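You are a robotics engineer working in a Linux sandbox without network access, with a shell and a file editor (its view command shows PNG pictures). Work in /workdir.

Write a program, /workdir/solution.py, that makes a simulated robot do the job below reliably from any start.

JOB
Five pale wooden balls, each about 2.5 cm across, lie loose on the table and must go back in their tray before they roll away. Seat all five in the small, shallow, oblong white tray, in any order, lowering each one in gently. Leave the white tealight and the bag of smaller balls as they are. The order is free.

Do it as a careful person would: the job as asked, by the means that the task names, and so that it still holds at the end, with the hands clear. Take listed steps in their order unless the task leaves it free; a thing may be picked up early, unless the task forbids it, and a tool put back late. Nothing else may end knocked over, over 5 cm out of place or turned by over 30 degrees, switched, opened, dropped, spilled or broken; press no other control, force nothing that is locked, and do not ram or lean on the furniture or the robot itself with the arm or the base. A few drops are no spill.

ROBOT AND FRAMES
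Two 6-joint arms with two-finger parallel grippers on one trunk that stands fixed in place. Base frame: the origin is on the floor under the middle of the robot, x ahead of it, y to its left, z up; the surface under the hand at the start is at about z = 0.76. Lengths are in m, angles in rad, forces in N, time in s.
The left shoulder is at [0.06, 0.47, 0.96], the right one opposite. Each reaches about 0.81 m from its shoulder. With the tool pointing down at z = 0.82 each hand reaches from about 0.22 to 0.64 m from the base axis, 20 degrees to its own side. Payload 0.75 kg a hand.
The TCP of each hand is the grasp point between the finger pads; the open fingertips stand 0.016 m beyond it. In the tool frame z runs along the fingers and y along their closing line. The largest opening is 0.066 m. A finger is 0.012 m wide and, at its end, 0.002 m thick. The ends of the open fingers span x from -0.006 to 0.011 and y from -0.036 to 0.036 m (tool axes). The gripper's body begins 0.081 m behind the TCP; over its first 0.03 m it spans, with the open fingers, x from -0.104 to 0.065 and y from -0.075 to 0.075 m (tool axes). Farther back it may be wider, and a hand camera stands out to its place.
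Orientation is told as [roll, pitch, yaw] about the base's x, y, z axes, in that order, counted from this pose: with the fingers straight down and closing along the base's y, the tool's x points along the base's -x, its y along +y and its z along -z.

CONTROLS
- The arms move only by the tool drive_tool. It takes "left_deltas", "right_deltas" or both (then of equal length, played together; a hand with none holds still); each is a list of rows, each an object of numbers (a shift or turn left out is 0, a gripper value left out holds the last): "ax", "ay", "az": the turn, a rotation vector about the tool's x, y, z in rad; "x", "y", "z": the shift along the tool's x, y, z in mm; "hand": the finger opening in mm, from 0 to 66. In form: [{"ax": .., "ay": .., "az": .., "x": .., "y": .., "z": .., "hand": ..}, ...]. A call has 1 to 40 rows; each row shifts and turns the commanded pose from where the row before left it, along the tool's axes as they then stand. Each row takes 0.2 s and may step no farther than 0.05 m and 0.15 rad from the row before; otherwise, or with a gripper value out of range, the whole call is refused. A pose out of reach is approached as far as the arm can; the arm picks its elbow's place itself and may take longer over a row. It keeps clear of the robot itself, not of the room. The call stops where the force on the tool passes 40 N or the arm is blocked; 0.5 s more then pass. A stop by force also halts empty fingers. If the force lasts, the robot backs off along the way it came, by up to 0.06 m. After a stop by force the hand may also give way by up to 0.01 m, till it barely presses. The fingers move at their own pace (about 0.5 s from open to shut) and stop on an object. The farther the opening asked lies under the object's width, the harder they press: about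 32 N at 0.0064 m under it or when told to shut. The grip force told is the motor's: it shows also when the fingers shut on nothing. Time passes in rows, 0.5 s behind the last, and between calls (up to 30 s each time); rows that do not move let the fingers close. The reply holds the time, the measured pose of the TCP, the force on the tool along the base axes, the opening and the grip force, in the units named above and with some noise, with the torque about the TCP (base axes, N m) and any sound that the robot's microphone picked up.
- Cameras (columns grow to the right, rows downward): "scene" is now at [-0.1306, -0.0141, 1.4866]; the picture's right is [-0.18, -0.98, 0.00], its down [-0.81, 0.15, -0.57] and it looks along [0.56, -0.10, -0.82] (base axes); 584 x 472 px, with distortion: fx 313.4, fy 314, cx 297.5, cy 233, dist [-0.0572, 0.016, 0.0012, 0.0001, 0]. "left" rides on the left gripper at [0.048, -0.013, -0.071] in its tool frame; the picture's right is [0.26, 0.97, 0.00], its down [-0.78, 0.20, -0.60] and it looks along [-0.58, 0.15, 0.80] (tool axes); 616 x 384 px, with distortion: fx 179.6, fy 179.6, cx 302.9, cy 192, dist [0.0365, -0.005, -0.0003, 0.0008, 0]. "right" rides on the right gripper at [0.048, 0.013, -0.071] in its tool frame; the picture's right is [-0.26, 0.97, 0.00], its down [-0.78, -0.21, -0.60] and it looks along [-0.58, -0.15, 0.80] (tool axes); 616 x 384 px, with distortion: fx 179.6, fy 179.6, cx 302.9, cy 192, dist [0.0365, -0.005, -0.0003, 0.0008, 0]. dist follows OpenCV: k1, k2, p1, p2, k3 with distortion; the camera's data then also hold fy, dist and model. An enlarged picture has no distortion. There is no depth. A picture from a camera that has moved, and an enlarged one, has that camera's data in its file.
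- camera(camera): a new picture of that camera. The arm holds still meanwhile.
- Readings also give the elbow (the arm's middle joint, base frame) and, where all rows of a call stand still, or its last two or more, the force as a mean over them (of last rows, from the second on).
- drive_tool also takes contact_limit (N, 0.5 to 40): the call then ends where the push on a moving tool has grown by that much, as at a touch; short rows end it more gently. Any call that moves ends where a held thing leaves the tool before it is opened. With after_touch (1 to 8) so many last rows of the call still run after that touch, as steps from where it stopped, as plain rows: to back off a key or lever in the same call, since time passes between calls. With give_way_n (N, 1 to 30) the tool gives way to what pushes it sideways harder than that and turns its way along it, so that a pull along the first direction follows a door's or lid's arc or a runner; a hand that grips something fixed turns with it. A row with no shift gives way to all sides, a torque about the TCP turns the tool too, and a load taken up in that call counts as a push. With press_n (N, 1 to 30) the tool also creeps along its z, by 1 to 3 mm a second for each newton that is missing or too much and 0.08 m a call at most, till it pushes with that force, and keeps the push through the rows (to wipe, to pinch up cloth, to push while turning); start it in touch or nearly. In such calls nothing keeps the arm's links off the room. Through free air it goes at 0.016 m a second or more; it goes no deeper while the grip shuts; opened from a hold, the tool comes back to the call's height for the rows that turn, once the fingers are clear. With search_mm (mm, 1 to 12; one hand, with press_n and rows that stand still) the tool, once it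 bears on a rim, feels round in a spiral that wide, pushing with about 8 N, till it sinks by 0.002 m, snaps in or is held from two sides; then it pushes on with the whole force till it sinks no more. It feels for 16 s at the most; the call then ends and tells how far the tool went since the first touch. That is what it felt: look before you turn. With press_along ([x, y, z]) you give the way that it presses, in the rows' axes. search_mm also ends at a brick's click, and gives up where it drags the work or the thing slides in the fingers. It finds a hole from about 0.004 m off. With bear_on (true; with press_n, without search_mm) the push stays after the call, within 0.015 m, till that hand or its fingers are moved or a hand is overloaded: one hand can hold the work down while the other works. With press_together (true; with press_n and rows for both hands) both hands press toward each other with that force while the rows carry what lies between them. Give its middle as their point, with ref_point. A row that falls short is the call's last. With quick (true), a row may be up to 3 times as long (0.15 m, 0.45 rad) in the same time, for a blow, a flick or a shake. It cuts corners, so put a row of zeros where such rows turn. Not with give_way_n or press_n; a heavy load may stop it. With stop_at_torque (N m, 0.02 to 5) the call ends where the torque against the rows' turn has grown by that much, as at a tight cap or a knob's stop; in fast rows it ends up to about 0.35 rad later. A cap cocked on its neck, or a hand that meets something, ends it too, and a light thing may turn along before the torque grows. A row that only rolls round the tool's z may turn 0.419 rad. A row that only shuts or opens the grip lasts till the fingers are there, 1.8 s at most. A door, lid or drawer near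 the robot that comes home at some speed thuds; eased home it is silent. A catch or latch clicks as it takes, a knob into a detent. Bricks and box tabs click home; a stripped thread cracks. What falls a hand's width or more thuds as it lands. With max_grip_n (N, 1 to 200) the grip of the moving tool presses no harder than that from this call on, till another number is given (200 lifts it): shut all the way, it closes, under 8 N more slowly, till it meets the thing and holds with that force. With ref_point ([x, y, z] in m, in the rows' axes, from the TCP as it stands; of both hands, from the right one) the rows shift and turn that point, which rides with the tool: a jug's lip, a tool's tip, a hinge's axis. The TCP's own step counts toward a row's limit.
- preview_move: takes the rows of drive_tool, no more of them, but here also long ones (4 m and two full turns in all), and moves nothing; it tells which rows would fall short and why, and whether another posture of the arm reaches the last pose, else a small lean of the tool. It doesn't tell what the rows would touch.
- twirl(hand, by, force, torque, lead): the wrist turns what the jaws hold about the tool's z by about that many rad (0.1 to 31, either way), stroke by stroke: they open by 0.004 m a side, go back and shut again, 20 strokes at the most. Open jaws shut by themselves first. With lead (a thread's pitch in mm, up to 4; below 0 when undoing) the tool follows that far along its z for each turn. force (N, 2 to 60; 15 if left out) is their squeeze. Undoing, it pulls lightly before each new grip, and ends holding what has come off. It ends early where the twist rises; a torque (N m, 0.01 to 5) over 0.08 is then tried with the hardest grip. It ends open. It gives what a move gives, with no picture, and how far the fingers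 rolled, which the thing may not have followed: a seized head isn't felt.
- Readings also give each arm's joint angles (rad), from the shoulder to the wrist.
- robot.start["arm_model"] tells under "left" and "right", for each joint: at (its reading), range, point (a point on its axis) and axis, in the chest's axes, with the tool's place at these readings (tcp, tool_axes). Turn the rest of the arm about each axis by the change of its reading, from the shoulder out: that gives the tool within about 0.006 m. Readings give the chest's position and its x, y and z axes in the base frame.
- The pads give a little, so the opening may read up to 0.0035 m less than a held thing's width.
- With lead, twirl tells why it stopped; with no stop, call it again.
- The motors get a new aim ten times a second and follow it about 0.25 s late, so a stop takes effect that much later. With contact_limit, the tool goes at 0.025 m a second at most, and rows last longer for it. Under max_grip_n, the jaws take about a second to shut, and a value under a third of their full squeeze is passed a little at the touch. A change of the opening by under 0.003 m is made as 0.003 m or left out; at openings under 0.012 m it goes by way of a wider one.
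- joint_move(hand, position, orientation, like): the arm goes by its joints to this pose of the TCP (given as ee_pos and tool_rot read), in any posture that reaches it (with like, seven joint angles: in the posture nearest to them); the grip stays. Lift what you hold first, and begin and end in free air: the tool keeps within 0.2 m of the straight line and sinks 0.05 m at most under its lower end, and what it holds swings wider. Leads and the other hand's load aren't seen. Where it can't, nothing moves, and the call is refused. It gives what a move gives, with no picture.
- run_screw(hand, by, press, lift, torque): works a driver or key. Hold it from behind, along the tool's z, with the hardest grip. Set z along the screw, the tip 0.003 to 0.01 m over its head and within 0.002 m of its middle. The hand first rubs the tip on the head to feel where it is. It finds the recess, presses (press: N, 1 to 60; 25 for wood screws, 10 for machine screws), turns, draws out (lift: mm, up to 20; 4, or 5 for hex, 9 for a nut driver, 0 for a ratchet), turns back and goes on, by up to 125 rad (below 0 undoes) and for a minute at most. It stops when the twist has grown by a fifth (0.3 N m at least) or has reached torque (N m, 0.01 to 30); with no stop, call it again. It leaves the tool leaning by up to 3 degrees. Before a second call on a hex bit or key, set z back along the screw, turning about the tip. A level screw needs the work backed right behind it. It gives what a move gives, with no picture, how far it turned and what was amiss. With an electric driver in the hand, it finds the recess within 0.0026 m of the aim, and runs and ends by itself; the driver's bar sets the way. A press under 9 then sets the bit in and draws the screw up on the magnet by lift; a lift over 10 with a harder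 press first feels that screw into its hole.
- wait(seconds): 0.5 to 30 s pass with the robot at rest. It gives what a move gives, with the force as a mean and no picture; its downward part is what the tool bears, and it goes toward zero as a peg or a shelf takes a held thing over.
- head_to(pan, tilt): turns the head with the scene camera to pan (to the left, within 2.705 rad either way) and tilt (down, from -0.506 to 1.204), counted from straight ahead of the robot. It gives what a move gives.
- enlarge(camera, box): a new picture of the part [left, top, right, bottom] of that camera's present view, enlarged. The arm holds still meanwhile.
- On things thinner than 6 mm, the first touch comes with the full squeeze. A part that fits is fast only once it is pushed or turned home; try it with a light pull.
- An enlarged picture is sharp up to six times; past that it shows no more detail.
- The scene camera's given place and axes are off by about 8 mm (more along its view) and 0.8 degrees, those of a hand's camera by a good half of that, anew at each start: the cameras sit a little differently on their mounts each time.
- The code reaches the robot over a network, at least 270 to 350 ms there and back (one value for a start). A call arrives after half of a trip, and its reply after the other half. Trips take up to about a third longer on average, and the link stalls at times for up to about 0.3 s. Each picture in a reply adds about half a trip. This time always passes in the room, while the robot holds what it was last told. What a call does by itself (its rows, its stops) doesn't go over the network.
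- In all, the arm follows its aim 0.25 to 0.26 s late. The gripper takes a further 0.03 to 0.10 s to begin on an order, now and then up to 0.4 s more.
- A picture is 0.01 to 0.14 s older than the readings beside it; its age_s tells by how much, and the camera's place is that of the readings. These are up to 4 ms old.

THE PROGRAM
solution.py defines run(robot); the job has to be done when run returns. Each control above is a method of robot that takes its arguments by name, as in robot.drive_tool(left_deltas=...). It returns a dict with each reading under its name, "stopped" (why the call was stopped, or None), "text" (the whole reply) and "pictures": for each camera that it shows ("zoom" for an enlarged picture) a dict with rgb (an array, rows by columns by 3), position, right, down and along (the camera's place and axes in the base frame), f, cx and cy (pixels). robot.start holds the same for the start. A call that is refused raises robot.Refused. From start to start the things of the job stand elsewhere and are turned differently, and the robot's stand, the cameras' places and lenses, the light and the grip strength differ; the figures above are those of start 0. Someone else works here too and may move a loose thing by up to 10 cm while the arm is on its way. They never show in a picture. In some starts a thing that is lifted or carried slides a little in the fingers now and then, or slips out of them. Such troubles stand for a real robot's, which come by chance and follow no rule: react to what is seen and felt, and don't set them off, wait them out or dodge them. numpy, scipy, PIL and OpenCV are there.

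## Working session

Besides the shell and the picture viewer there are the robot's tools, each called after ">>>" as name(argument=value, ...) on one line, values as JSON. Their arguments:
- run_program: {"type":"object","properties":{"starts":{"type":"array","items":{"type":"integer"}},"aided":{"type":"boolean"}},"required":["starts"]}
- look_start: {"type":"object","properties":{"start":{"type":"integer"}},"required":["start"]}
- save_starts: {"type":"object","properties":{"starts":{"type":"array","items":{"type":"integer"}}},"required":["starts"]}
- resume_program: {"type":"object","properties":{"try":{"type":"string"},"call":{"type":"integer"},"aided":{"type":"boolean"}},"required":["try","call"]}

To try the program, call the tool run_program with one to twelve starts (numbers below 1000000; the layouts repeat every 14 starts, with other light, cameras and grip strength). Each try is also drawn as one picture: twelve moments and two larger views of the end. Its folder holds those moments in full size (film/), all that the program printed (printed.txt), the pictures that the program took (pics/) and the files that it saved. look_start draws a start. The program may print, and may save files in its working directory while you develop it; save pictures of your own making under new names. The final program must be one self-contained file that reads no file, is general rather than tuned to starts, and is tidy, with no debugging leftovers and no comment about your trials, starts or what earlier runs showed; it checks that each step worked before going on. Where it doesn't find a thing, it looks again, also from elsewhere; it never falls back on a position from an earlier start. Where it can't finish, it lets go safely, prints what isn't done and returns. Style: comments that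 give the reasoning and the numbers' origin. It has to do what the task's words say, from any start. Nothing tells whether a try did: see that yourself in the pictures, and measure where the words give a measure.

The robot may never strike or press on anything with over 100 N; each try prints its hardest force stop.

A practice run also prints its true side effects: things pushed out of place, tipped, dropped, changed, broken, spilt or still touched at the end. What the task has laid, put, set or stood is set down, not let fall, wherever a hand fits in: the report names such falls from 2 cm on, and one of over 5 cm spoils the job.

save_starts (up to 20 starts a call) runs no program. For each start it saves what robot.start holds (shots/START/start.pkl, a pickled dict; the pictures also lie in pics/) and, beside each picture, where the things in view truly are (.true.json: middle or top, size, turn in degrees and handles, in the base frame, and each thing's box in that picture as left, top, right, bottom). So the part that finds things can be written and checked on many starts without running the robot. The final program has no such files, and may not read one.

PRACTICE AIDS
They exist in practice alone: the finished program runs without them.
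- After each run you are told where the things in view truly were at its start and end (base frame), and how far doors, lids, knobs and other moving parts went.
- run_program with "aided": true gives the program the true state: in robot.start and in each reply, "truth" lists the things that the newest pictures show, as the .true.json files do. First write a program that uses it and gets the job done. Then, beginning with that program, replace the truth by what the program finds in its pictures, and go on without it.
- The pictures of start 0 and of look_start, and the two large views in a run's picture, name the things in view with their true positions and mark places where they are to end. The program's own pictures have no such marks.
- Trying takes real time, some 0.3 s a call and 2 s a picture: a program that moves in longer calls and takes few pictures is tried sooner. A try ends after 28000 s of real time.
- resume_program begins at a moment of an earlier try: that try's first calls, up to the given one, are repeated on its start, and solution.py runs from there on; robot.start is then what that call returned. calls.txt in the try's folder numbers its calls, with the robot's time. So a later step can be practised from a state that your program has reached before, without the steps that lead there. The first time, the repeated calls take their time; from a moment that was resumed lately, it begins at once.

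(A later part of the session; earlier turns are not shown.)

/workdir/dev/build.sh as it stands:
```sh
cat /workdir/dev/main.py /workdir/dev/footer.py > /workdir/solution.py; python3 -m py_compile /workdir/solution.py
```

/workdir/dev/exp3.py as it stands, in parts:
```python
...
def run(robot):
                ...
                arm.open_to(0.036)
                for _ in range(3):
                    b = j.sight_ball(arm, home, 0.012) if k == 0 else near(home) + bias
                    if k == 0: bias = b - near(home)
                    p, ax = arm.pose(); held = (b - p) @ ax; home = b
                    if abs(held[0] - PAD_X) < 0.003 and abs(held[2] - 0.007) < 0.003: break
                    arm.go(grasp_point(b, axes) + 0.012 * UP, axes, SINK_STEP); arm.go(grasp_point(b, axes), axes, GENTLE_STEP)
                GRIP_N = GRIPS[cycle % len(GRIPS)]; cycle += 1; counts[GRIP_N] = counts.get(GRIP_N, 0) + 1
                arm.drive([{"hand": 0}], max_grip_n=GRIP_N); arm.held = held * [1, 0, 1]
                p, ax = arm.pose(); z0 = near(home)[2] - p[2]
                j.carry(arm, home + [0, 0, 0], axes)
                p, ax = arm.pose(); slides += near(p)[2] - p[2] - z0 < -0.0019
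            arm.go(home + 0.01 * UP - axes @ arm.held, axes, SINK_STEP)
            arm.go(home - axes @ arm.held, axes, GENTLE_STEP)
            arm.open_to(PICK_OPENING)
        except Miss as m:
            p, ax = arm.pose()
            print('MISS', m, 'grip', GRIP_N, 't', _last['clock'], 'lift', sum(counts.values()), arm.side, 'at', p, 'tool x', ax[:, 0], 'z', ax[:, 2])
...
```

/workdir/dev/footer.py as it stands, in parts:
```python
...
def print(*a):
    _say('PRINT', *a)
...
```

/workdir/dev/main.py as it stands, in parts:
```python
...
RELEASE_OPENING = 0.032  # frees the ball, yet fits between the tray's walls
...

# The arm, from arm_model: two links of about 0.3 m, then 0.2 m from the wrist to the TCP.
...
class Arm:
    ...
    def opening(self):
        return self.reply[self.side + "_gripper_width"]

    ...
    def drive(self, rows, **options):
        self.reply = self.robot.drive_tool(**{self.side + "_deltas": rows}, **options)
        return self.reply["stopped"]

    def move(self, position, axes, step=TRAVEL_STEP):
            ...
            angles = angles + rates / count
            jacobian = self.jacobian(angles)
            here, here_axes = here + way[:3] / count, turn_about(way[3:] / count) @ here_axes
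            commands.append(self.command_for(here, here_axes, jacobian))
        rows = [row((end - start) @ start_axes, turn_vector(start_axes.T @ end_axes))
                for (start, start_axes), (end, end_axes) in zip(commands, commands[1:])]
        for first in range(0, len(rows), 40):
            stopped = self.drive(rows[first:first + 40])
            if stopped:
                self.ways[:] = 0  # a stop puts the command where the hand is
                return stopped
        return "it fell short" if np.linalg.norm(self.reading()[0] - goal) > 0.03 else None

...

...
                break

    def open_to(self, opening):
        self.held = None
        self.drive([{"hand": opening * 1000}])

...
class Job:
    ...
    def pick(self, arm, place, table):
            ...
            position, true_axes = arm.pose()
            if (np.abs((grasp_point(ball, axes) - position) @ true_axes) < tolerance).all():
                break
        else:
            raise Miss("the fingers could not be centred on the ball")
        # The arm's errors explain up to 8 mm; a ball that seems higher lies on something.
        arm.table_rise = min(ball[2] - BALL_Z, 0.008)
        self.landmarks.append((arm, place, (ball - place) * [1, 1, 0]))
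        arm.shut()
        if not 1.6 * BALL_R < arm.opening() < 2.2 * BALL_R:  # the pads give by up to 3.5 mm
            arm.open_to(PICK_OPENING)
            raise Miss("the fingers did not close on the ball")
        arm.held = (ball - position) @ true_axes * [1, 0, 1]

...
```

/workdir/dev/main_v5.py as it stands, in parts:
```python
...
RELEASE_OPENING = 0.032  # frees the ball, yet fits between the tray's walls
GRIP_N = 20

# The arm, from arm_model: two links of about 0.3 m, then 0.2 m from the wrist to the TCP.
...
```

>>> run_program(starts=[8001,30,31], aided=true)

```text
start 8001: the program ran to its end; ended at 4863 s after 2008 calls; force stops 0; side effects: none; picture: runs/024_start8001/film.png
truly, at the start (base frame, m): large wooden ball middle [0.471, -0.053, 0.772], turned 105.0 degrees; ball tray middle [0.409, -0.139, 0.772], turned 14.0 degrees; large wooden ball middle [0.452, 0.164, 0.772], turned -38.0 degrees; large wooden ball middle [0.492, -0.307, 0.772], turned 54.0 degrees; large wooden ball middle [0.352, -0.405, 0.772], turned -42.0 degrees; large wooden ball middle [0.327, 0.037, 0.772], turned 47.0 degrees; tealight middle [0.349, -0.24, 0.768], turned -90.0 degrees; ribbed bowl middle [0.638, 0.102, 0.804], turned -90.0 degrees; black can trigger middle [0.721, 0.013, 0.96], turned to -0.0 degrees (shut 0.0, open 17.0); bag of wooden balls middle [0.646, 0.122, 0.776], its own corners [[0.58, 0.08, 0.774], [0.643, 0.045, 0.77], [0.707, 0.153, 0.802], [0.643, 0.189, 0.805]], 86% lying open; turntable plate middle [0.628, -0.442, 0.782], turned to 0.0 degrees (shut 0.0, open 360.0); flared bowl middle [0.64, -0.11, 0.807], turned -90.0 degrees; black spray paint can middle [0.726, -0.018, 0.874], turned -81.0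 degrees
truly, at the end (base frame, m): large wooden ball middle [0.471, -0.053, 0.772], turned 105.0 degrees; ball tray middle [0.409, -0.139, 0.772], turned 14.0 degrees; large wooden ball middle [0.452, 0.164, 0.772], turned -38.0 degrees; large wooden ball middle [0.434, -0.313, 0.772], turned 21.0 degrees; large wooden ball middle [0.352, -0.405, 0.772], turned -42.0 degrees; large wooden ball middle [0.327, 0.037, 0.772], turned 47.0 degrees; tealight middle [0.349, -0.24, 0.768], turned -90.0 degrees; round wooden plaque middle [0.55, -0.65, 0.766], turned -70.0 degrees; turntable plate middle [0.628, -0.442, 0.782], turned to 0.0 degrees (shut 0.0, open 360.0); sanding block middle [0.545, -0.785, 0.775], turned -15.0 degrees
truly, parts that move: black can trigger turns from 0 (shut) to 17 (open) degrees: -0 at the start, -0 to -0 on the way, -0 at the end; turntable plate turns from 0 (shut) to 360 (open) degrees: 0 at the start, 0 to 0 on the way, 0 at the end; wire stand turns from 0 (shut) to 60 (open) degrees: -0 at the start, -0 to -0 on the way, -0 at the end; glue gun trigger turns from 0 (shut) to 18 (open) degrees: -0 at the start, -0 to -0 on the way, -0 at the end; loaded glue stick slides from 0 (shut) to 100 (open) mm: 30 at the start, 30 to 30 on the way, 30 at the end; outlet switch turns from -14 (shut) to 14 (open) degrees: 14 at the start, 14 to 14 on the way, 14 at the end
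MISS the fingers did not close on the ball grip 4 t 2636.1 lift 125 right at [ 0.427 -0.33   0.777] tool x [-0.913 -0.366 -0.179] z [ 0.167  0.063 -0.984]
MISS the fingers did not close on the ball grip 4 t 2673.7 lift 125 right at [ 0.429 -0.336  0.777] tool x [-0.923 -0.343 -0.174] z [ 0.164  0.058 -0.985]
{4: 228} slides 13 slips 0

start 30: the program ran to its end; ended at 4905 s after 2012 calls; force stops 0; side effects: none; picture: runs/024_start30/film.png
truly, at the start (base frame, m): large wooden ball middle [0.471, 0.112, 0.772], turned 26.0 degrees; ball tray middle [0.421, -0.072, 0.772], turned 85.0 degrees; large wooden ball middle [0.257, 0.109, 0.772], turned 146.0 degrees; large wooden ball middle [0.471, -0.282, 0.772], turned -48.0 degrees; large wooden ball middle [0.372, -0.188, 0.772], turned 99.0 degrees; large wooden ball middle [0.302, -0.027, 0.772], turned 114.0 degrees; tealight middle [0.285, -0.165, 0.768], turned -90.0 degrees; ribbed bowl middle [0.638, 0.002, 0.804], turned -90.0 degrees; flared bowl middle [0.64, -0.21, 0.807], turned -90.0 degrees; bag of wooden balls middle [0.646, 0.022, 0.776], its own corners [[0.58, -0.02, 0.774], [0.643, -0.055, 0.77], [0.707, 0.053, 0.802], [0.643, 0.089, 0.805]], 86% lying open; black can trigger middle [0.721, -0.087, 0.96], turned to -0.0 degrees (shut 0.0, open 17.0)
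truly, at the end (base frame, m): large wooden ball middle [0.471, 0.112, 0.772], turned 26.0 degrees; ball tray middle [0.421, -0.072, 0.772], turned 85.0 degrees; large wooden ball middle [0.257, 0.109, 0.772], turned 146.0 degrees; large wooden ball middle [0.428, -0.386, 0.772], turned -57.0 degrees; large wooden ball middle [0.372, -0.188, 0.772], turned 99.0 degrees; large wooden ball middle [0.302, -0.027, 0.772], turned 114.0 degrees; turntable plate middle [0.628, -0.542, 0.782], turned to 0.0 degrees (shut 0.0, open 360.0); tealight middle [0.285, -0.165, 0.768], turned -90.0 degrees; round wooden plaque middle [0.55, -0.75, 0.766], turned -70.0 degrees
truly, parts that move: black can trigger turns from 0 (shut) to 17 (open) degrees: -0 at the start, -0 to -0 on the way, -0 at the end; turntable plate turns from 0 (shut) to 360 (open) degrees: 0 at the start, 0 to 0 on the way, 0 at the end; wire stand turns from 0 (shut) to 60 (open) degrees: -0 at the start, -0 to -0 on the way, -0 at the end; loaded glue stick slides from 0 (shut) to 100 (open) mm: 30 at the start, 30 to 30 on the way, 30 at the end
MISS the fingers did not close on the ball grip 4 t 2049.6 lift 100 right at [ 0.438 -0.382  0.777] tool x [-0.958 -0.224 -0.178] z [ 0.173  0.042 -0.984]
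{4: 240} slides 11 slips 0

start 31: the program ran to its end; ended at 1034 s after 432 calls; force stops 0; side effects: none; picture: runs/024_start31/film.png
truly, at the start (base frame, m): large wooden ball middle [0.286, 0.111, 0.772], turned -106.0 degrees; ball tray middle [0.41, -0.044, 0.772], turned -110.0 degrees; large wooden ball middle [0.375, 0.251, 0.772], turned -173.0 degrees; large wooden ball middle [0.336, -0.314, 0.772], turned 91.0 degrees; large wooden ball middle [0.424, -0.363, 0.772], turned 0.0 degrees; large wooden ball middle [0.318, 0.157, 0.772], turned -50.0 degrees; tealight middle [0.285, -0.166, 0.768], turned -90.0 degrees; flared bowl middle [0.64, -0.21, 0.807], turned -90.0 degrees; black can trigger middle [0.721, -0.087, 0.96], turned to -0.0 degrees (shut 0.0, open 17.0); black spray paint can middle [0.726, -0.118, 0.874], turned -81.0 degrees; ribbed bowl middle [0.638, 0.002, 0.804], turned -90.0 degrees; bag of wooden balls middle [0.646, 0.022, 0.776], its own corners [[0.58, -0.02, 0.774], [0.643, -0.055, 0.77], [0.707, 0.053, 0.802], [0.643, 0.089, 0.805]], 86% lying open
truly, at the end (base frame, m): large wooden ball middle [0.286, 0.111, 0.772], turned -106.0 degrees; ball tray middle [0.41, -0.044, 0.772], turned -110.0 degrees; large wooden ball middle [0.43, 0.388, 0.772], turned 151.0 degrees; large wooden ball middle [0.336, -0.314, 0.772], turned 91.0 degrees; large wooden ball middle [0.424, -0.39, 0.772], turned 23.0 degrees; large wooden ball middle [0.318, 0.157, 0.772], turned -50.0 degrees; turntable plate middle [0.628, -0.542, 0.782], turned to 0.0 degrees (shut 0.0, open 360.0); tealight middle [0.285, -0.166, 0.768], turned -90.0 degrees; round wooden plaque middle [0.55, -0.75, 0.766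], turned -70.0 degrees
truly, parts that move: black can trigger turns from 0 (shut) to 17 (open) degrees: -0 at the start, -0 to -0 on the way, -0 at the end; turntable plate turns from 0 (shut) to 360 (open) degrees: 0 at the start, 0 to 0 on the way, 0 at the end; wire stand turns from 0 (shut) to 60 (open) degrees: -0 at the start, -0 to -0 on the way, -0 at the end; loaded glue stick slides from 0 (shut) to 100 (open) mm: 30 at the start, 30 to 30 on the way, 30 at the end
{4: 50} slides 0 slips 0
```

```bash
cd /workdir; rm -rf runs/024_*/pics; python3 - <<'E'
s=open('dev/main.py').read()
def rep(a,b):
    global s
    assert s.count(a)==1,a
    s=s.replace(a,b)
rep('''GRIP_N = 20
''','''GRIP_N = 4  # 80 times a ball's weight; a hard squeeze could shoot it out like a pip
''')
rep('''        if stopped:
            self.drive([{"hand": 0}])  # a slip ends the move before the fingers have shut
''','''        if stopped:
            self.shut()  # a slip ends the move before the fingers have shut
''')
rep('''    def open_to(self, opening):
''','''    def shut(self):
        """Shut the fingers till they stand still; so light a grip can take longer than a call lasts."""
        for _ in range(4):
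            before = self.opening()
            self.drive([{"hand": 0}], max_grip_n=GRIP_N)
            if before - self.opening() < 0.001:
                break

    def open_to(self, opening):
''')
rep('''        arm.drive([{"hand": 0}], max_grip_n=GRIP_N)
        if not 1.6''','''        arm.shut()
        if not 1.6''')
open('dev/main.py','w').write(s)
E
sh dev/build.sh; python3 -c "import solution"
```

```text
(no output)
```

>>> run_program(starts=[8001,30,31,52,38,64], aided=true)

```text
start 8001: the program ran to its end; ended at 409 s after 240 calls; force stops 0; side effects: none; picture: runs/025_start8001/film.png
truly, at the start (base frame, m): large wooden ball middle [0.471, -0.053, 0.772], turned 105.0 degrees; ball tray middle [0.409, -0.139, 0.772], turned 14.0 degrees; large wooden ball middle [0.452, 0.164, 0.772], turned -38.0 degrees; large wooden ball middle [0.492, -0.307, 0.772], turned 54.0 degrees; large wooden ball middle [0.352, -0.405, 0.772], turned -42.0 degrees; large wooden ball middle [0.327, 0.037, 0.772], turned 47.0 degrees; tealight middle [0.349, -0.24, 0.768], turned -90.0 degrees; ribbed bowl middle [0.638, 0.102, 0.804], turned -90.0 degrees; black can trigger middle [0.721, 0.013, 0.96], turned to -0.0 degrees (shut 0.0, open 17.0); bag of wooden balls middle [0.646, 0.122, 0.776], its own corners [[0.58, 0.08, 0.774], [0.643, 0.045, 0.77], [0.707, 0.153, 0.802], [0.643, 0.189, 0.805]], 86% lying open; turntable plate middle [0.628, -0.442, 0.782], turned to 0.0 degrees (shut 0.0, open 360.0); flared bowl middle [0.64, -0.11, 0.807], turned -90.0 degrees; black spray paint can middle [0.726, -0.018, 0.874], turned -81.0 degrees
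truly, at the end (base frame, m): large wooden ball middle [0.439, -0.132, 0.776], turned 103.0 degrees; ball tray middle [0.412, -0.137, 0.772], turned 14.0 degrees; large wooden ball middle [0.382, -0.162, 0.776], turned -12.0 degrees; large wooden ball middle [0.357, -0.142, 0.776], turned 61.0 degrees; large wooden ball middle [0.391, -0.136, 0.776], turned 4.0 degrees; large wooden ball middle [0.463, -0.122, 0.776], turned 11.0 degrees; tealight middle [0.349, -0.24, 0.768], turned -90.0 degrees; round wooden plaque middle [0.55, -0.65, 0.766], turned -70.0 degrees; turntable plate middle [0.628, -0.442, 0.782], turned to 0.0 degrees (shut 0.0, open 360.0); sanding block middle [0.545, -0.785, 0.775], turned -15.0 degrees
truly, parts that move: black can trigger turns from 0 (shut) to 17 (open) degrees: -0 at the start, -0 to -0 on the way, -0 at the end; turntable plate turns from 0 (shut) to 360 (open) degrees: 0 at the start, 0 to 0 on the way, 0 at the end; wire stand turns from 0 (shut) to 60 (open) degrees: -0 at the start, -0 to -0 on the way, -0 at the end; glue gun trigger turns from 0 (shut) to 18 (open) degrees: -0 at the start, -0 to -0 on the way, -0 at the end; loaded glue stick slides from 0 (shut) to 100 (open) mm: 30 at the start, 30 to 30 on the way, 30 at the end; outlet switch turns from -14 (shut) to 14 (open) degrees: 14 at the start, 14 to 14 on the way, 14 at the end
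All five balls lie in the tray.

start 30: the program ran to its end; ended at 352 s after 212 calls; force stops 0; side effects: none; picture: runs/025_start30/film.png
truly, at the start (base frame, m): large wooden ball middle [0.471, 0.112, 0.772], turned 26.0 degrees; ball tray middle [0.421, -0.072, 0.772], turned 85.0 degrees; large wooden ball middle [0.257, 0.109, 0.772], turned 146.0 degrees; large wooden ball middle [0.471, -0.282, 0.772], turned -48.0 degrees; large wooden ball middle [0.372, -0.188, 0.772], turned 99.0 degrees; large wooden ball middle [0.302, -0.027, 0.772], turned 114.0 degrees; tealight middle [0.285, -0.165, 0.768], turned -90.0 degrees; ribbed bowl middle [0.638, 0.002, 0.804], turned -90.0 degrees; flared bowl middle [0.64, -0.21, 0.807], turned -90.0 degrees; bag of wooden balls middle [0.646, 0.022, 0.776], its own corners [[0.58, -0.02, 0.774], [0.643, -0.055, 0.77], [0.707, 0.053, 0.802], [0.643, 0.089, 0.805]], 86% lying open; black can trigger middle [0.721, -0.087, 0.96], turned to -0.0 degrees (shut 0.0, open 17.0)
truly, at the end (base frame, m): large wooden ball middle [0.427, -0.049, 0.776], turned -7.0 degrees; ball tray middle [0.417, -0.07, 0.772], turned 86.0 degrees; large wooden ball middle [0.425, -0.092, 0.776], turned 123.0 degrees; large wooden ball middle [0.433, -0.018, 0.776], turned -9.0 degrees; large wooden ball middle [0.403, -0.021, 0.776], turned 60.0 degrees; large wooden ball middle [0.418, -0.12, 0.776], turned 131.0 degrees; tealight middle [0.285, -0.165, 0.768], turned -90.0 degrees; turntable plate middle [0.628, -0.542, 0.782], turned to 0.0 degrees (shut 0.0, open 360.0); round wooden plaque middle [0.55, -0.75, 0.766], turned -70.0 degrees
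truly, parts that move: black can trigger turns from 0 (shut) to 17 (open) degrees: -0 at the start, -0 to -0 on the way, -0 at the end; turntable plate turns from 0 (shut) to 360 (open) degrees: 0 at the start, 0 to 0 on the way, 0 at the end; wire stand turns from 0 (shut) to 60 (open) degrees: -0 at the start, -0 to -0 on the way, -0 at the end
All five balls lie in the tray.

start 31: the program ran to its end; ended at 358 s after 212 calls; force stops 0; side effects: none; picture: runs/025_start31/film.png
truly, at the start (base frame, m): large wooden ball middle [0.286, 0.111, 0.772], turned -106.0 degrees; ball tray middle [0.41, -0.044, 0.772], turned -110.0 degrees; large wooden ball middle [0.375, 0.251, 0.772], turned -173.0 degrees; large wooden ball middle [0.336, -0.314, 0.772], turned 91.0 degrees; large wooden ball middle [0.424, -0.363, 0.772], turned 0.0 degrees; large wooden ball middle [0.318, 0.157, 0.772], turned -50.0 degrees; tealight middle [0.285, -0.166, 0.768], turned -90.0 degrees; flared bowl middle [0.64, -0.21, 0.807], turned -90.0 degrees; black can trigger middle [0.721, -0.087, 0.96], turned to -0.0 degrees (shut 0.0, open 17.0); black spray paint can middle [0.726, -0.118, 0.874], turned -81.0 degrees; ribbed bowl middle [0.638, 0.002, 0.804], turned -90.0 degrees; bag of wooden balls middle [0.646, 0.022, 0.776], its own corners [[0.58, -0.02, 0.774], [0.643, -0.055, 0.77], [0.707, 0.053, 0.802], [0.643, 0.089, 0.805]], 86% lying open
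truly, at the end (base frame, m): large wooden ball middle [0.402, -0.005, 0.776], turned -74.0 degrees; ball tray middle [0.407, -0.038, 0.772], turned -110.0 degrees; large wooden ball middle [0.386, -0.06, 0.776], turned -176.0 degrees; large wooden ball middle [0.393, -0.092, 0.776], turned 128.0 degrees; large wooden ball middle [0.436, 0.006, 0.776], turned 50.0 degrees; large wooden ball middle [0.419, -0.026, 0.776], turned -68.0 degrees; tealight middle [0.285, -0.166, 0.768], turned -90.0 degrees; turntable plate middle [0.628, -0.542, 0.782], turned to 0.0 degrees (shut 0.0, open 360.0); round wooden plaque middle [0.55, -0.75, 0.766], turned -70.0 degrees
truly, parts that move: black can trigger turns from 0 (shut) to 17 (open) degrees: -0 at the start, -0 to -0 on the way, -0 at the end; turntable plate turns from 0 (shut) to 360 (open) degrees: 0 at the start, 0 to 0 on the way, 0 at the end; wire stand turns from 0 (shut) to 60 (open) degrees: -0 at the start, -0 to -0 on the way, -0 at the end
All five balls lie in the tray.

start 52: the program ran to its end; ended at 471 s after 281 calls; force stops 0; side effects: none; picture: runs/025_start52/film.png
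truly, at the start (base frame, m): large wooden ball middle [0.362, 0.252, 0.772], turned 140.0 degrees; ball tray middle [0.399, 0.138, 0.772], turned -53.0 degrees; large wooden ball middle [0.423, 0.297, 0.772], turned -159.0 degrees; large wooden ball middle [0.488, -0.114, 0.772], turned -177.0 degrees; large wooden ball middle [0.366, -0.173, 0.772], turned 112.0 degrees; large wooden ball middle [0.295, -0.013, 0.772], turned 144.0 degrees; tealight middle [0.285, -0.098, 0.768], turned -90.0 degrees; flared bowl middle [0.64, -0.11, 0.807], turned -90.0 degrees; black can trigger middle [0.721, 0.013, 0.96], turned to -0.0 degrees (shut 0.0, open 17.0); ribbed bowl middle [0.638, 0.102, 0.804], turned -90.0 degrees; black spray paint can middle [0.726, -0.018, 0.874], turned -81.0 degrees; bag of wooden balls middle [0.646, 0.122, 0.776], its own corners [[0.58, 0.08, 0.774], [0.643, 0.045, 0.77], [0.707, 0.153, 0.802], [0.643, 0.189, 0.805]], 86% lying open
truly, at the end (base frame, m): large wooden ball middle [0.439, 0.094, 0.776], turned 145.0 degrees; ball tray middle [0.404, 0.138, 0.772], turned -53.0 degrees; large wooden ball middle [0.371, 0.179, 0.776], turned -178.0 degrees; large wooden ball middle [0.408, 0.133, 0.776], turned -151.0 degrees; large wooden ball middle [0.387, 0.155, 0.776], turned 137.0 degrees; large wooden ball middle [0.42, 0.11, 0.776], turned 161.0 degrees; round wooden plaque middle [0.55, -0.65, 0.766], turned -70.0 degrees; turntable plate middle [0.628, -0.442, 0.782], turned to 0.0 degrees (shut 0.0, open 360.0); sanding block middle [0.545, -0.785, 0.775], turned -15.0 degrees
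truly, parts that move: black can trigger turns from 0 (shut) to 17 (open) degrees: -0 at the start, -0 to -0 on the way, -0 at the end; turntable plate turns from 0 (shut) to 360 (open) degrees: 0 at the start, 0 to 0 on the way, 0 at the end; wire stand turns from 0 (shut) to 60 (open) degrees: -0 at the start, -0 to -0 on the way, -0 at the end
All five balls lie in the tray.

start 38: the program ran to its end; ended at 582 s after 332 calls; force stops 0; side effects: none; picture: runs/025_start38/film.png
truly, at the start (base frame, m): large wooden ball middle [0.362, 0.252, 0.772], turned 140.0 degrees; ball tray middle [0.399, 0.138, 0.772], turned -53.0 degrees; large wooden ball middle [0.423, 0.297, 0.772], turned -159.0 degrees; large wooden ball middle [0.488, -0.114, 0.772], turned -177.0 degrees; large wooden ball middle [0.366, -0.173, 0.772], turned 112.0 degrees; large wooden ball middle [0.295, -0.013, 0.772], turned 144.0 degrees; tealight middle [0.285, -0.098, 0.768], turned -90.0 degrees; flared bowl middle [0.64, -0.11, 0.807], turned -90.0 degrees; ribbed bowl middle [0.638, 0.102, 0.804], turned -90.0 degrees; bag of wooden balls middle [0.646, 0.123, 0.776], its own corners [[0.58, 0.08, 0.774], [0.643, 0.045, 0.77], [0.707, 0.153, 0.802], [0.643, 0.189, 0.805]], 86% lying open; black can trigger middle [0.721, 0.013, 0.96], turned to -0.0 degrees (shut 0.0, open 17.0); black spray paint can middle [0.726, -0.017, 0.874], turned -81.0 degrees
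truly, at the end (base frame, m): large wooden ball middle [0.428, 0.101, 0.776], turned 133.0 degrees; ball tray middle [0.401, 0.147, 0.772], turned -52.0 degrees; large wooden ball middle [0.365, 0.182, 0.776], turned -177.0 degrees; large wooden ball middle [0.418, 0.123, 0.776], turned -152.0 degrees; large wooden ball middle [0.396, 0.184, 0.776], turned 35.0 degrees; large wooden ball middle [0.391, 0.156, 0.776], turned 163.0 degrees; round wooden plaque middle [0.55, -0.65, 0.766], turned -70.0 degrees; turntable plate middle [0.628, -0.442, 0.782], turned to 0.0 degrees (shut 0.0, open 360.0); sanding block middle [0.545, -0.785, 0.775], turned -15.0 degrees
truly, parts that move: black can trigger turns from 0 (shut) to 17 (open) degrees: -0 at the start, -0 to -0 on the way, -0 at the end; turntable plate turns from 0 (shut) to 360 (open) degrees: 0 at the start, 0 to 0 on the way, 0 at the end; wire stand turns from 0 (shut) to 60 (open) degrees: -0 at the start, -0 to -0 on the way, -0 at the end; glue gun trigger turns from 0 (shut) to 18 (open) degrees: -0 at the start, -0 to -0 on the way, -0 at the end
Trying again: the fingers did not close on the ball.
All five balls lie in the tray.

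start 64: the program ran to its end; ended at 399 s after 236 calls; force stops 0; side effects: none; picture: runs/025_start64/film.png
truly, at the start (base frame, m): large wooden ball middle [0.459, 0.175, 0.772], turned 68.0 degrees; ball tray middle [0.413, 0.053, 0.772], turned 60.0 degrees; large wooden ball middle [0.429, 0.345, 0.772], turned 59.0 degrees; large wooden ball middle [0.445, -0.123, 0.772], turned -54.0 degrees; large wooden ball middle [0.295, -0.1, 0.772], turned -34.0 degrees; large wooden ball middle [0.27, 0.092, 0.772], turned -130.0 degrees; tealight middle [0.285, -0.031, 0.768], turned -90.0 degrees; flared bowl middle [0.64, -0.01, 0.807], turned -90.0 degrees; black can trigger middle [0.721, 0.113, 0.96], turned to -0.0 degrees (shut 0.0, open 17.0); black spray paint can middle [0.726, 0.082, 0.874], turned -81.0 degrees; ribbed bowl middle [0.638, 0.202, 0.804], turned -90.0 degrees; turntable plate middle [0.628, -0.342, 0.782], turned to 0.0 degrees (shut 0.0, open 360.0)
truly, at the end (base frame, m): large wooden ball middle [0.411, 0.097, 0.776], turned 71.0 degrees; ball tray middle [0.407, 0.059, 0.772], turned 60.0 degrees; large wooden ball middle [0.44, 0.097, 0.776], turned -23.0 degrees; large wooden ball middle [0.405, 0.043, 0.776], turned -41.0 degrees; large wooden ball middle [0.386, 0.008, 0.776], turned -33.0 degrees; large wooden ball middle [0.373, 0.031, 0.776], turned -106.0 degrees; round wooden plaque middle [0.55, -0.55, 0.766], turned -70.0 degrees; sanding block middle [0.545, -0.685, 0.775], turned -15.0 degrees; turntable plate middle [0.628, -0.342, 0.782], turned to 0.0 degrees (shut 0.0, open 360.0); outlet switch middle [0.672, -0.611, 0.798], turned to 14.0 degrees (shut -14.0, open 14.0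)
truly, parts that move: black can trigger turns from 0 (shut) to 17 (open) degrees: -0 at the start, -0 to -0 on the way, -0 at the end; turntable plate turns from 0 (shut) to 360 (open) degrees: 0 at the start, 0 to 0 on the way, 0 at the end; outlet switch turns from -14 (shut) to 14 (open) degrees: 14 at the start, 14 to 14 on the way, 14 at the end; wire stand turns from 0 (shut) to 60 (open) degrees: -0 at the start, -0 to -0 on the way, -0 at the end; glue gun trigger turns from 0 (shut) to 18 (open) degrees: -0 at the start, -0 to -0 on the way, -0 at the end
Trying again: the fingers did not close on the ball.
All five balls lie in the tray.
```

```bash
cd /workdir; for s in 38 64; do grep -B7 -A1 "PRINT Trying" runs/025_start$s/log.txt | cut -c1-190; echo; done; for s in 8001 30 31 52 38 64; do echo $s; grep -E " shut " runs/025_start$s/log.txt | awk '{printf "%s:%s/%s  ", $2,$10,$11}'; echo; done; grep -E "open_to" runs/025_start38/log.txt | awk '{printf "%s:%s:%s  ", $2,$4,$10}'
```

```text
    176 296.8 pick left 2 [0.3712, -0.0127, 0.7951] F6 0.0437 0.0  | off [0.5, -0.3, 1.5] 0.1
sight_ball [v70] [366.3, -12.0, 774.2] vs expected [-0.5, 0.4, 0.0] tool [5.9, -0.5, 20.0] err [-1.7, -2.0, 2.2] arcs [(1.0, 1.0)]
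    178 299.3 pick left 5 [0.3703, -0.0108, 0.7819] F7 0.0437 0.1  | off [0.1, 1.2, 0.2] 0.1
sight_ball [v71] [366.4, -11.9, 773.6] vs expected [0.1, 0.1, -0.5] tool [1.7, -0.6, 7.9] err [-1.6, -1.9, 1.6] arcs [(1.0, 1.0)]
    180 305.8 shut left 1 [0.3713, -0.0096, 0.7799] F11 0.031 2.6 
    181 306.9 shut left 1 [0.3713, -0.0095, 0.7799] F11 0.031 2.8 
    182 308.1 open_to left 1 [0.3692, -0.0109, 0.7802] F5 0.044 0.0 
PRINT Trying again: the fingers did not close on the ball.
    183 310.4 rise left 7 [0.3727, -0.0126, 0.8724] F8 0.044 0.1  | off [3.4, -1.7, 2.2] 0.2

    69 109.8 pick left 2 [0.4618, 0.1778, 0.7892] F6 0.044 0.2  | off [-1.5, -0.1, 0.3] 0.4
sight_ball [v30] [461.6, 177.5, 770.4] vs expected [0.1, 0.2, -0.1] tool [3.4, 1.1, 19.4] err [2.6, 2.5, -1.6] arcs [(1.0, 1.0)]
    71 112.3 pick left 6 [0.4645, 0.1796, 0.7757] F6 0.044 0.1  | off [1.0, 1.5, -1.0] 0.5
sight_ball [v31] [461.6, 177.6, 770.6] vs expected [-0.1, 0.0, 0.2] tool [2.3, -1.8, 5.8] err [2.6, 2.6, -1.4] arcs [(1.0, 1.0)]
    73 119.2 shut left 1 [0.4627, 0.1771, 0.7751] F7 0.0316 3.1 
    74 120.2 shut left 1 [0.4627, 0.1772, 0.7751] F6 0.0316 2.1 
    75 122.4 open_to left 1 [0.4632, 0.1778, 0.7751] F3 0.0436 0.1 
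PRINT Trying again: the fingers did not close on the ball.
    76 124.7 rise left 7 [0.4643, 0.1774, 0.8705] F9 0.0436 0.1  | off [1.1, -0.4, 1.6] 0.3

8001
47.3:0.0239/6.0  48.3:0.0239/5.8  108.8:0.0241/4.2  109.9:0.0241/4.4  174.0:0.0239/4.8  175.1:0.0239/4.6  236.1:0.024/4.0  237.1:0.024/4.4  306.7:0.0238/5.3  307.7:0.0238/5.8  366.4:0.0238/3.4  367.5:0.0238/4.2  
30
45.5:0.024/5.6  46.5:0.024/5.8  111.1:0.024/5.7  112.1:0.024/5.8  172.2:0.024/5.5  173.2:0.024/5.0  235.4:0.024/6.7  236.4:0.024/6.1  311.7:0.024/4.4  312.7:0.024/4.3  
31
47.5:0.0241/4.7  48.5:0.0241/4.1  109.9:0.0241/5.3  110.9:0.0241/5.7  181.4:0.0241/4.4  182.5:0.0241/4.8  245.9:0.0241/3.4  247.0:0.0241/3.4  315.7:0.0241/5.0  316.8:0.0241/4.9  
52
46.3:0.024/5.9  47.4:0.024/6.3  105.1:0.024/6.8  106.2:0.024/6.9  168.6:0.024/4.3  169.6:0.024/4.3  237.4:0.024/5.3  238.5:0.024/5.6  296.9:0.024/4.8  297.9:0.024/4.6  359.4:0.024/4.9  360.6:0.024/5.4  428.7:0.024/3.7  429.8:0.024/4.2  
38
47.0:0.024/3.9  48.0:0.024/3.8  109.8:0.024/4.4  111.0:0.024/4.4  172.1:0.0238/5.1  173.2:0.0238/5.4  241.9:0.024/3.4  242.9:0.024/3.6  305.8:0.031/2.6  306.9:0.031/2.8  349.6:0.024/5.2  350.7:0.024/4.9  411.0:0.024/4.3  412.1:0.024/4.3  473.1:0.0243/2.5  474.2:0.0243/2.9  535.7:0.024/3.8  536.8:0.024/3.4  
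64
47.5:0.0244/2.8  48.5:0.0244/2.2  119.2:0.0316/3.1  120.2:0.0316/2.1  160.3:0.0238/5.0  161.3:0.0238/4.9  224.9:0.0244/2.8  225.9:0.0244/2.5  288.9:0.0238/4.9  289.9:0.0238/5.3  358.6:0.0242/3.7  359.6:0.0242/3.3  
22.9:left:0.066  26.2:left:0.044  28.0:left:0.044  67.3:left:0.032  89.7:left:0.044  131.2:left:0.0318  152.4:left:0.0437  195.3:left:0.031  219.6:right:0.066  222.8:right:0.044  224.4:right:0.044  259.3:right:0.044  283.0:left:0.0437  308.1:left:0.044  328.4:right:0.044  366.3:right:0.0437  389.3:left:0.044  432.4:left:0.032  454.8:right:0.0437  492.6:right:0.044  516.2:left:0.044  559.0:left:0.0315  
```

```bash
cd /workdir; cat > solution.py <<'E'
import numpy as np
from PIL import Image
from scipy.spatial.transform import Rotation
H='left'
def show(t,r): print(t,r['clock'],r[H+'_ee_pos'],r[H+'_gripper_width'],r[H+'_grip_force'],r['stopped'])
def run(robot):
    r=robot.start; show('start',r)
    p=robot.enlarge(camera=H,box=[220,130,420,255])['pictures']['zoom']; Image.fromarray(np.asarray(p['rgb'])).save('stall.png')
    R=Rotation.from_euler('xyz',r[H+'_tool_rot']).as_matrix()@np.diag([-1.,1,-1]); s=np.array([0,0,8.])@R
    for k in range(5):
        show('up',robot.drive_tool(left_deltas=[dict(x=s[0],y=s[1],z=s[2])]))
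    for g in (4,4,4,4,5,5,6,6,8,8):
        show('open',robot.drive_tool(left_deltas=[dict(hand=44)]))
        show(g,robot.drive_tool(left_deltas=[dict(hand=0)],max_grip_n=g))
E
```

```text
(no output)
```

>>> resume_program(try="025_start38", call=181)

```text
start 38: the program ran to its end; ended at 360 s after 26 calls; force stops 0; side effects: none; picture: runs/026_start38/film.png
truly, at the start (base frame, m): large wooden ball middle [0.362, 0.252, 0.772], turned 140.0 degrees; ball tray middle [0.399, 0.138, 0.772], turned -53.0 degrees; large wooden ball middle [0.423, 0.297, 0.772], turned -159.0 degrees; large wooden ball middle [0.488, -0.114, 0.772], turned -177.0 degrees; large wooden ball middle [0.366, -0.173, 0.772], turned 112.0 degrees; large wooden ball middle [0.295, -0.013, 0.772], turned 144.0 degrees; tealight middle [0.285, -0.098, 0.768], turned -90.0 degrees; flared bowl middle [0.64, -0.11, 0.807], turned -90.0 degrees; ribbed bowl middle [0.638, 0.102, 0.804], turned -90.0 degrees; bag of wooden balls middle [0.646, 0.123, 0.776], its own corners [[0.58, 0.08, 0.774], [0.643, 0.045, 0.77], [0.707, 0.153, 0.802], [0.643, 0.189, 0.805]], 86% lying open; black can trigger middle [0.721, 0.013, 0.96], turned to -0.0 degrees (shut 0.0, open 17.0); black spray paint can middle [0.726, -0.017, 0.874], turned -81.0 degrees
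truly, at the end (base frame, m): large wooden ball middle [0.429, 0.101, 0.776], turned 133.0 degrees; ball tray middle [0.403, 0.145, 0.772], turned -52.0 degrees; large wooden ball middle [0.368, 0.183, 0.776], turned -177.0 degrees; large wooden ball middle [0.369, -0.006, 0.772], turned -159.0 degrees; large wooden ball middle [0.366, -0.173, 0.772], turned 112.0 degrees; large wooden ball middle [0.392, 0.156, 0.776], turned 164.0 degrees; tealight middle [0.285, -0.098, 0.768], turned -90.0 degrees; flared bowl middle [0.64, -0.11, 0.807], turned -90.0 degrees; ribbed bowl middle [0.638, 0.102, 0.804], turned -90.0 degrees; bag of wooden balls middle [0.646, 0.123, 0.776], its own corners [[0.58, 0.08, 0.774], [0.643, 0.045, 0.77], [0.707, 0.153, 0.802], [0.643, 0.189, 0.805]], 86% lying open; black spray paint can middle [0.726, -0.017, 0.874], turned -81.0 degrees; round wooden plaque middle [0.55, -0.65, 0.766], turned -70.0 degrees; turntable plate middle [0.628, -0.442, 0.782], turned to 0.0 degrees (shut 0.0, open 360.0); sanding block middle [0.545, -0.785, 0.775], turned -15.0 degrees
truly, parts that move: black can trigger turns from 0 (shut) to 17 (open) degrees: -0 at the start, -0 to -0 on the way, -0 at the end; turntable plate turns from 0 (shut) to 360 (open) degrees: 0 at the start, 0 to 0 on the way, 0 at the end; wire stand turns from 0 (shut) to 60 (open) degrees: -0 at the start, -0 to -0 on the way, -0 at the end; glue gun trigger turns from 0 (shut) to 18 (open) degrees: -0 at the start, -0 to -0 on the way, -0 at the end
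start 306.9 [0.3712, -0.0096, 0.7799] 0.031 2.6 None
up 308.6 [0.3692, -0.0073, 0.7799] 0.024 4.4 None
up 309.7 [0.3681, -0.006, 0.7807] 0.024 5.2 None
up 310.8 [0.3668, -0.0041, 0.7806] 0.024 4.9 None
up 311.9 [0.3663, -0.0034, 0.7852] 0.024 4.4 None
up 313.0 [0.3659, -0.0032, 0.7937] 0.024 4.4 None
open 314.2 [0.3671, -0.0034, 0.7956] 0.044 0.0 None
4 316.9 [0.3669, -0.0051, 0.8008] 0.016 3.4 None
open 318.1 [0.3675, -0.0055, 0.8033] 0.0442 0.1 None
4 321.9 [0.3678, -0.0058, 0.8041] 0.0 6.8 None
open 323.2 [0.3671, -0.0061, 0.8043] 0.0437 0.0 None
4 326.8 [0.3681, -0.0068, 0.8055] 0.0 6.1 None
open 328.0 [0.3676, -0.0074, 0.8061] 0.044 0.1 None
4 331.4 [0.3684, -0.0062, 0.806] 0.0 4.7 None
open 332.7 [0.3675, -0.0065, 0.8064] 0.044 0.1 None
5 336.3 [0.3677, -0.0069, 0.8063] 0.0 4.3 None
open 337.6 [0.3676, -0.0068, 0.8076] 0.0445 0.1 None
5 341.2 [0.3682, -0.0068, 0.8065] 0.0 16.1 None
open 342.5 [0.3672, -0.0065, 0.8067] 0.044 0.0 None
6 346.1 [0.3688, -0.0072, 0.8074] 0.0 3.1 None
open 347.6 [0.3681, -0.0064, 0.8075] 0.0442 0.1 None
6 351.1 [0.3682, -0.0076, 0.8089] 0.0 0.1 None
open 352.3 [0.3682, -0.0076, 0.809] 0.0442 0.2 None
8 355.2 [0.3681, -0.0076, 0.8092] 0.0 15.6 None
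open 356.5 [0.3681, -0.0076, 0.8093] 0.0437 0.1 None
8 359.4 [0.3681, -0.0076, 0.8094] 0.0 0.1 None
```

```bash
cd /workdir; cat > solution.py <<'E'
H='left'
def show(t,r): print(t,r['clock'],r[H+'_ee_pos'],r[H+'_gripper_width'],r[H+'_grip_force'],r['stopped'])
def run(robot):
    r=robot.start; show('start',r)
    for g in (12,4,4,20,4,4):
        show(g,robot.drive_tool(left_deltas=[dict(hand=0)],max_grip_n=g))
    show('open',robot.drive_tool(left_deltas=[dict(hand=44)]))
E
```

```text
(no output)
```

>>> resume_program(try="025_start38", call=181)

```text
start 38: the program ran to its end; ended at 316 s after 7 calls; force stops 0; side effects: none; picture: runs/027_start38/film.png
truly, at the start (base frame, m): large wooden ball middle [0.362, 0.252, 0.772], turned 140.0 degrees; ball tray middle [0.399, 0.138, 0.772], turned -53.0 degrees; large wooden ball middle [0.423, 0.297, 0.772], turned -159.0 degrees; large wooden ball middle [0.488, -0.114, 0.772], turned -177.0 degrees; large wooden ball middle [0.366, -0.173, 0.772], turned 112.0 degrees; large wooden ball middle [0.295, -0.013, 0.772], turned 144.0 degrees; tealight middle [0.285, -0.098, 0.768], turned -90.0 degrees; flared bowl middle [0.64, -0.11, 0.807], turned -90.0 degrees; ribbed bowl middle [0.638, 0.102, 0.804], turned -90.0 degrees; bag of wooden balls middle [0.646, 0.123, 0.776], its own corners [[0.58, 0.08, 0.774], [0.643, 0.045, 0.77], [0.707, 0.153, 0.802], [0.643, 0.189, 0.805]], 86% lying open; black can trigger middle [0.721, 0.013, 0.96], turned to -0.0 degrees (shut 0.0, open 17.0); black spray paint can middle [0.726, -0.017, 0.874], turned -81.0 degrees
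truly, at the end (base frame, m): large wooden ball middle [0.429, 0.101, 0.776], turned 133.0 degrees; ball tray middle [0.403, 0.145, 0.772], turned -52.0 degrees; large wooden ball middle [0.368, 0.183, 0.776], turned -177.0 degrees; large wooden ball middle [0.37, -0.008, 0.772], turned -160.0 degrees; large wooden ball middle [0.366, -0.173, 0.772], turned 112.0 degrees; large wooden ball middle [0.392, 0.156, 0.776], turned 164.0 degrees; tealight middle [0.285, -0.098, 0.768], turned -90.0 degrees; flared bowl middle [0.64, -0.11, 0.807], turned -90.0 degrees; ribbed bowl middle [0.638, 0.102, 0.804], turned -90.0 degrees; bag of wooden balls middle [0.646, 0.123, 0.776], its own corners [[0.58, 0.08, 0.774], [0.643, 0.045, 0.77], [0.707, 0.153, 0.802], [0.643, 0.189, 0.805]], 86% lying open; black spray paint can middle [0.726, -0.017, 0.874], turned -81.0 degrees; round wooden plaque middle [0.55, -0.65, 0.766], turned -70.0 degrees; turntable plate middle [0.628, -0.442, 0.782], turned to 0.0 degrees (shut 0.0, open 360.0); painting turntable middle [0.628, -0.442, 0.768], turned -90.0 degrees; sanding block middle [0.545, -0.785, 0.775], turned -15.0 degrees
truly, parts that move: black can trigger turns from 0 (shut) to 17 (open) degrees: -0 at the start, -0 to -0 on the way, -0 at the end; turntable plate turns from 0 (shut) to 360 (open) degrees: 0 at the start, 0 to 0 on the way, 0 at the end
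start 306.9 [0.3712, -0.0096, 0.7799] 0.031 2.6 None
12 308.5 [0.3703, -0.0094, 0.78] 0.0235 11.0 None
4 309.5 [0.3706, -0.0099, 0.78] 0.0238 4.7 None
4 310.6 [0.3706, -0.0099, 0.78] 0.0238 4.7 None
20 312.2 [0.3707, -0.0098, 0.78] 0.0232 18.9 None
4 313.2 [0.3706, -0.0098, 0.78] 0.0238 5.0 None
4 314.3 [0.3706, -0.0098, 0.78] 0.0238 4.9 None
open 315.6 [0.3725, -0.0082, 0.78] 0.044 0.2 None
```

```bash
cd /workdir; python3 - <<'E'
s=open('dev/main.py').read()
def rep(a,b):
    global s
    assert s.count(a)==1,a
    s=s.replace(a,b)
rep('''GRIP_N = 4  # 80 times a ball's weight; a hard squeeze could shoot it out like a pip
''','''SHUTTING_N = 12  # enough to shut even with a fingertip rubbing on the table
CARRYING_N = 4  # 80 times a ball's weight; a hard squeeze could shoot it out like a pip
''')
rep('''            self.shut()  # a slip ends''','''            self.drive([{"hand": 0}])  # a slip ends''')
rep('''    def shut(self):
        """Shut the fingers till they stand still; so light a grip can take longer than a call lasts."""
        for _ in range(4):
            before = self.opening()
            self.drive([{"hand": 0}], max_grip_n=GRIP_N)
            if before - self.opening() < 0.001:
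                break

''','')
rep('''        arm.shut()
''','''        for force in (SHUTTING_N, CARRYING_N):
            arm.drive([{"hand": 0}], max_grip_n=force)
''')
open('dev/main.py','w').write(s)
E
diff dev/main_v5.py dev/main.py; grep -n GRIP_N dev/main.py; cp dev/main.py dev/main_v6.py; cp dev/main.py solution.py; python3 -c "import solution"; rm -rf runs/02[5-7]_*/pics runs/017_*/pics runs/015_*/pics
```

```text
43c43,44
< GRIP_N = 20
---
> SHUTTING_N = 12  # enough to shut even with a fingertip rubbing on the table
> CARRYING_N = 4  # 80 times a ball's weight; a hard squeeze could shoot it out like a pip
927c928,929
<         arm.drive([{"hand": 0}], max_grip_n=GRIP_N)
---
>         for force in (SHUTTING_N, CARRYING_N):
>             arm.drive([{"hand": 0}], max_grip_n=force)
```

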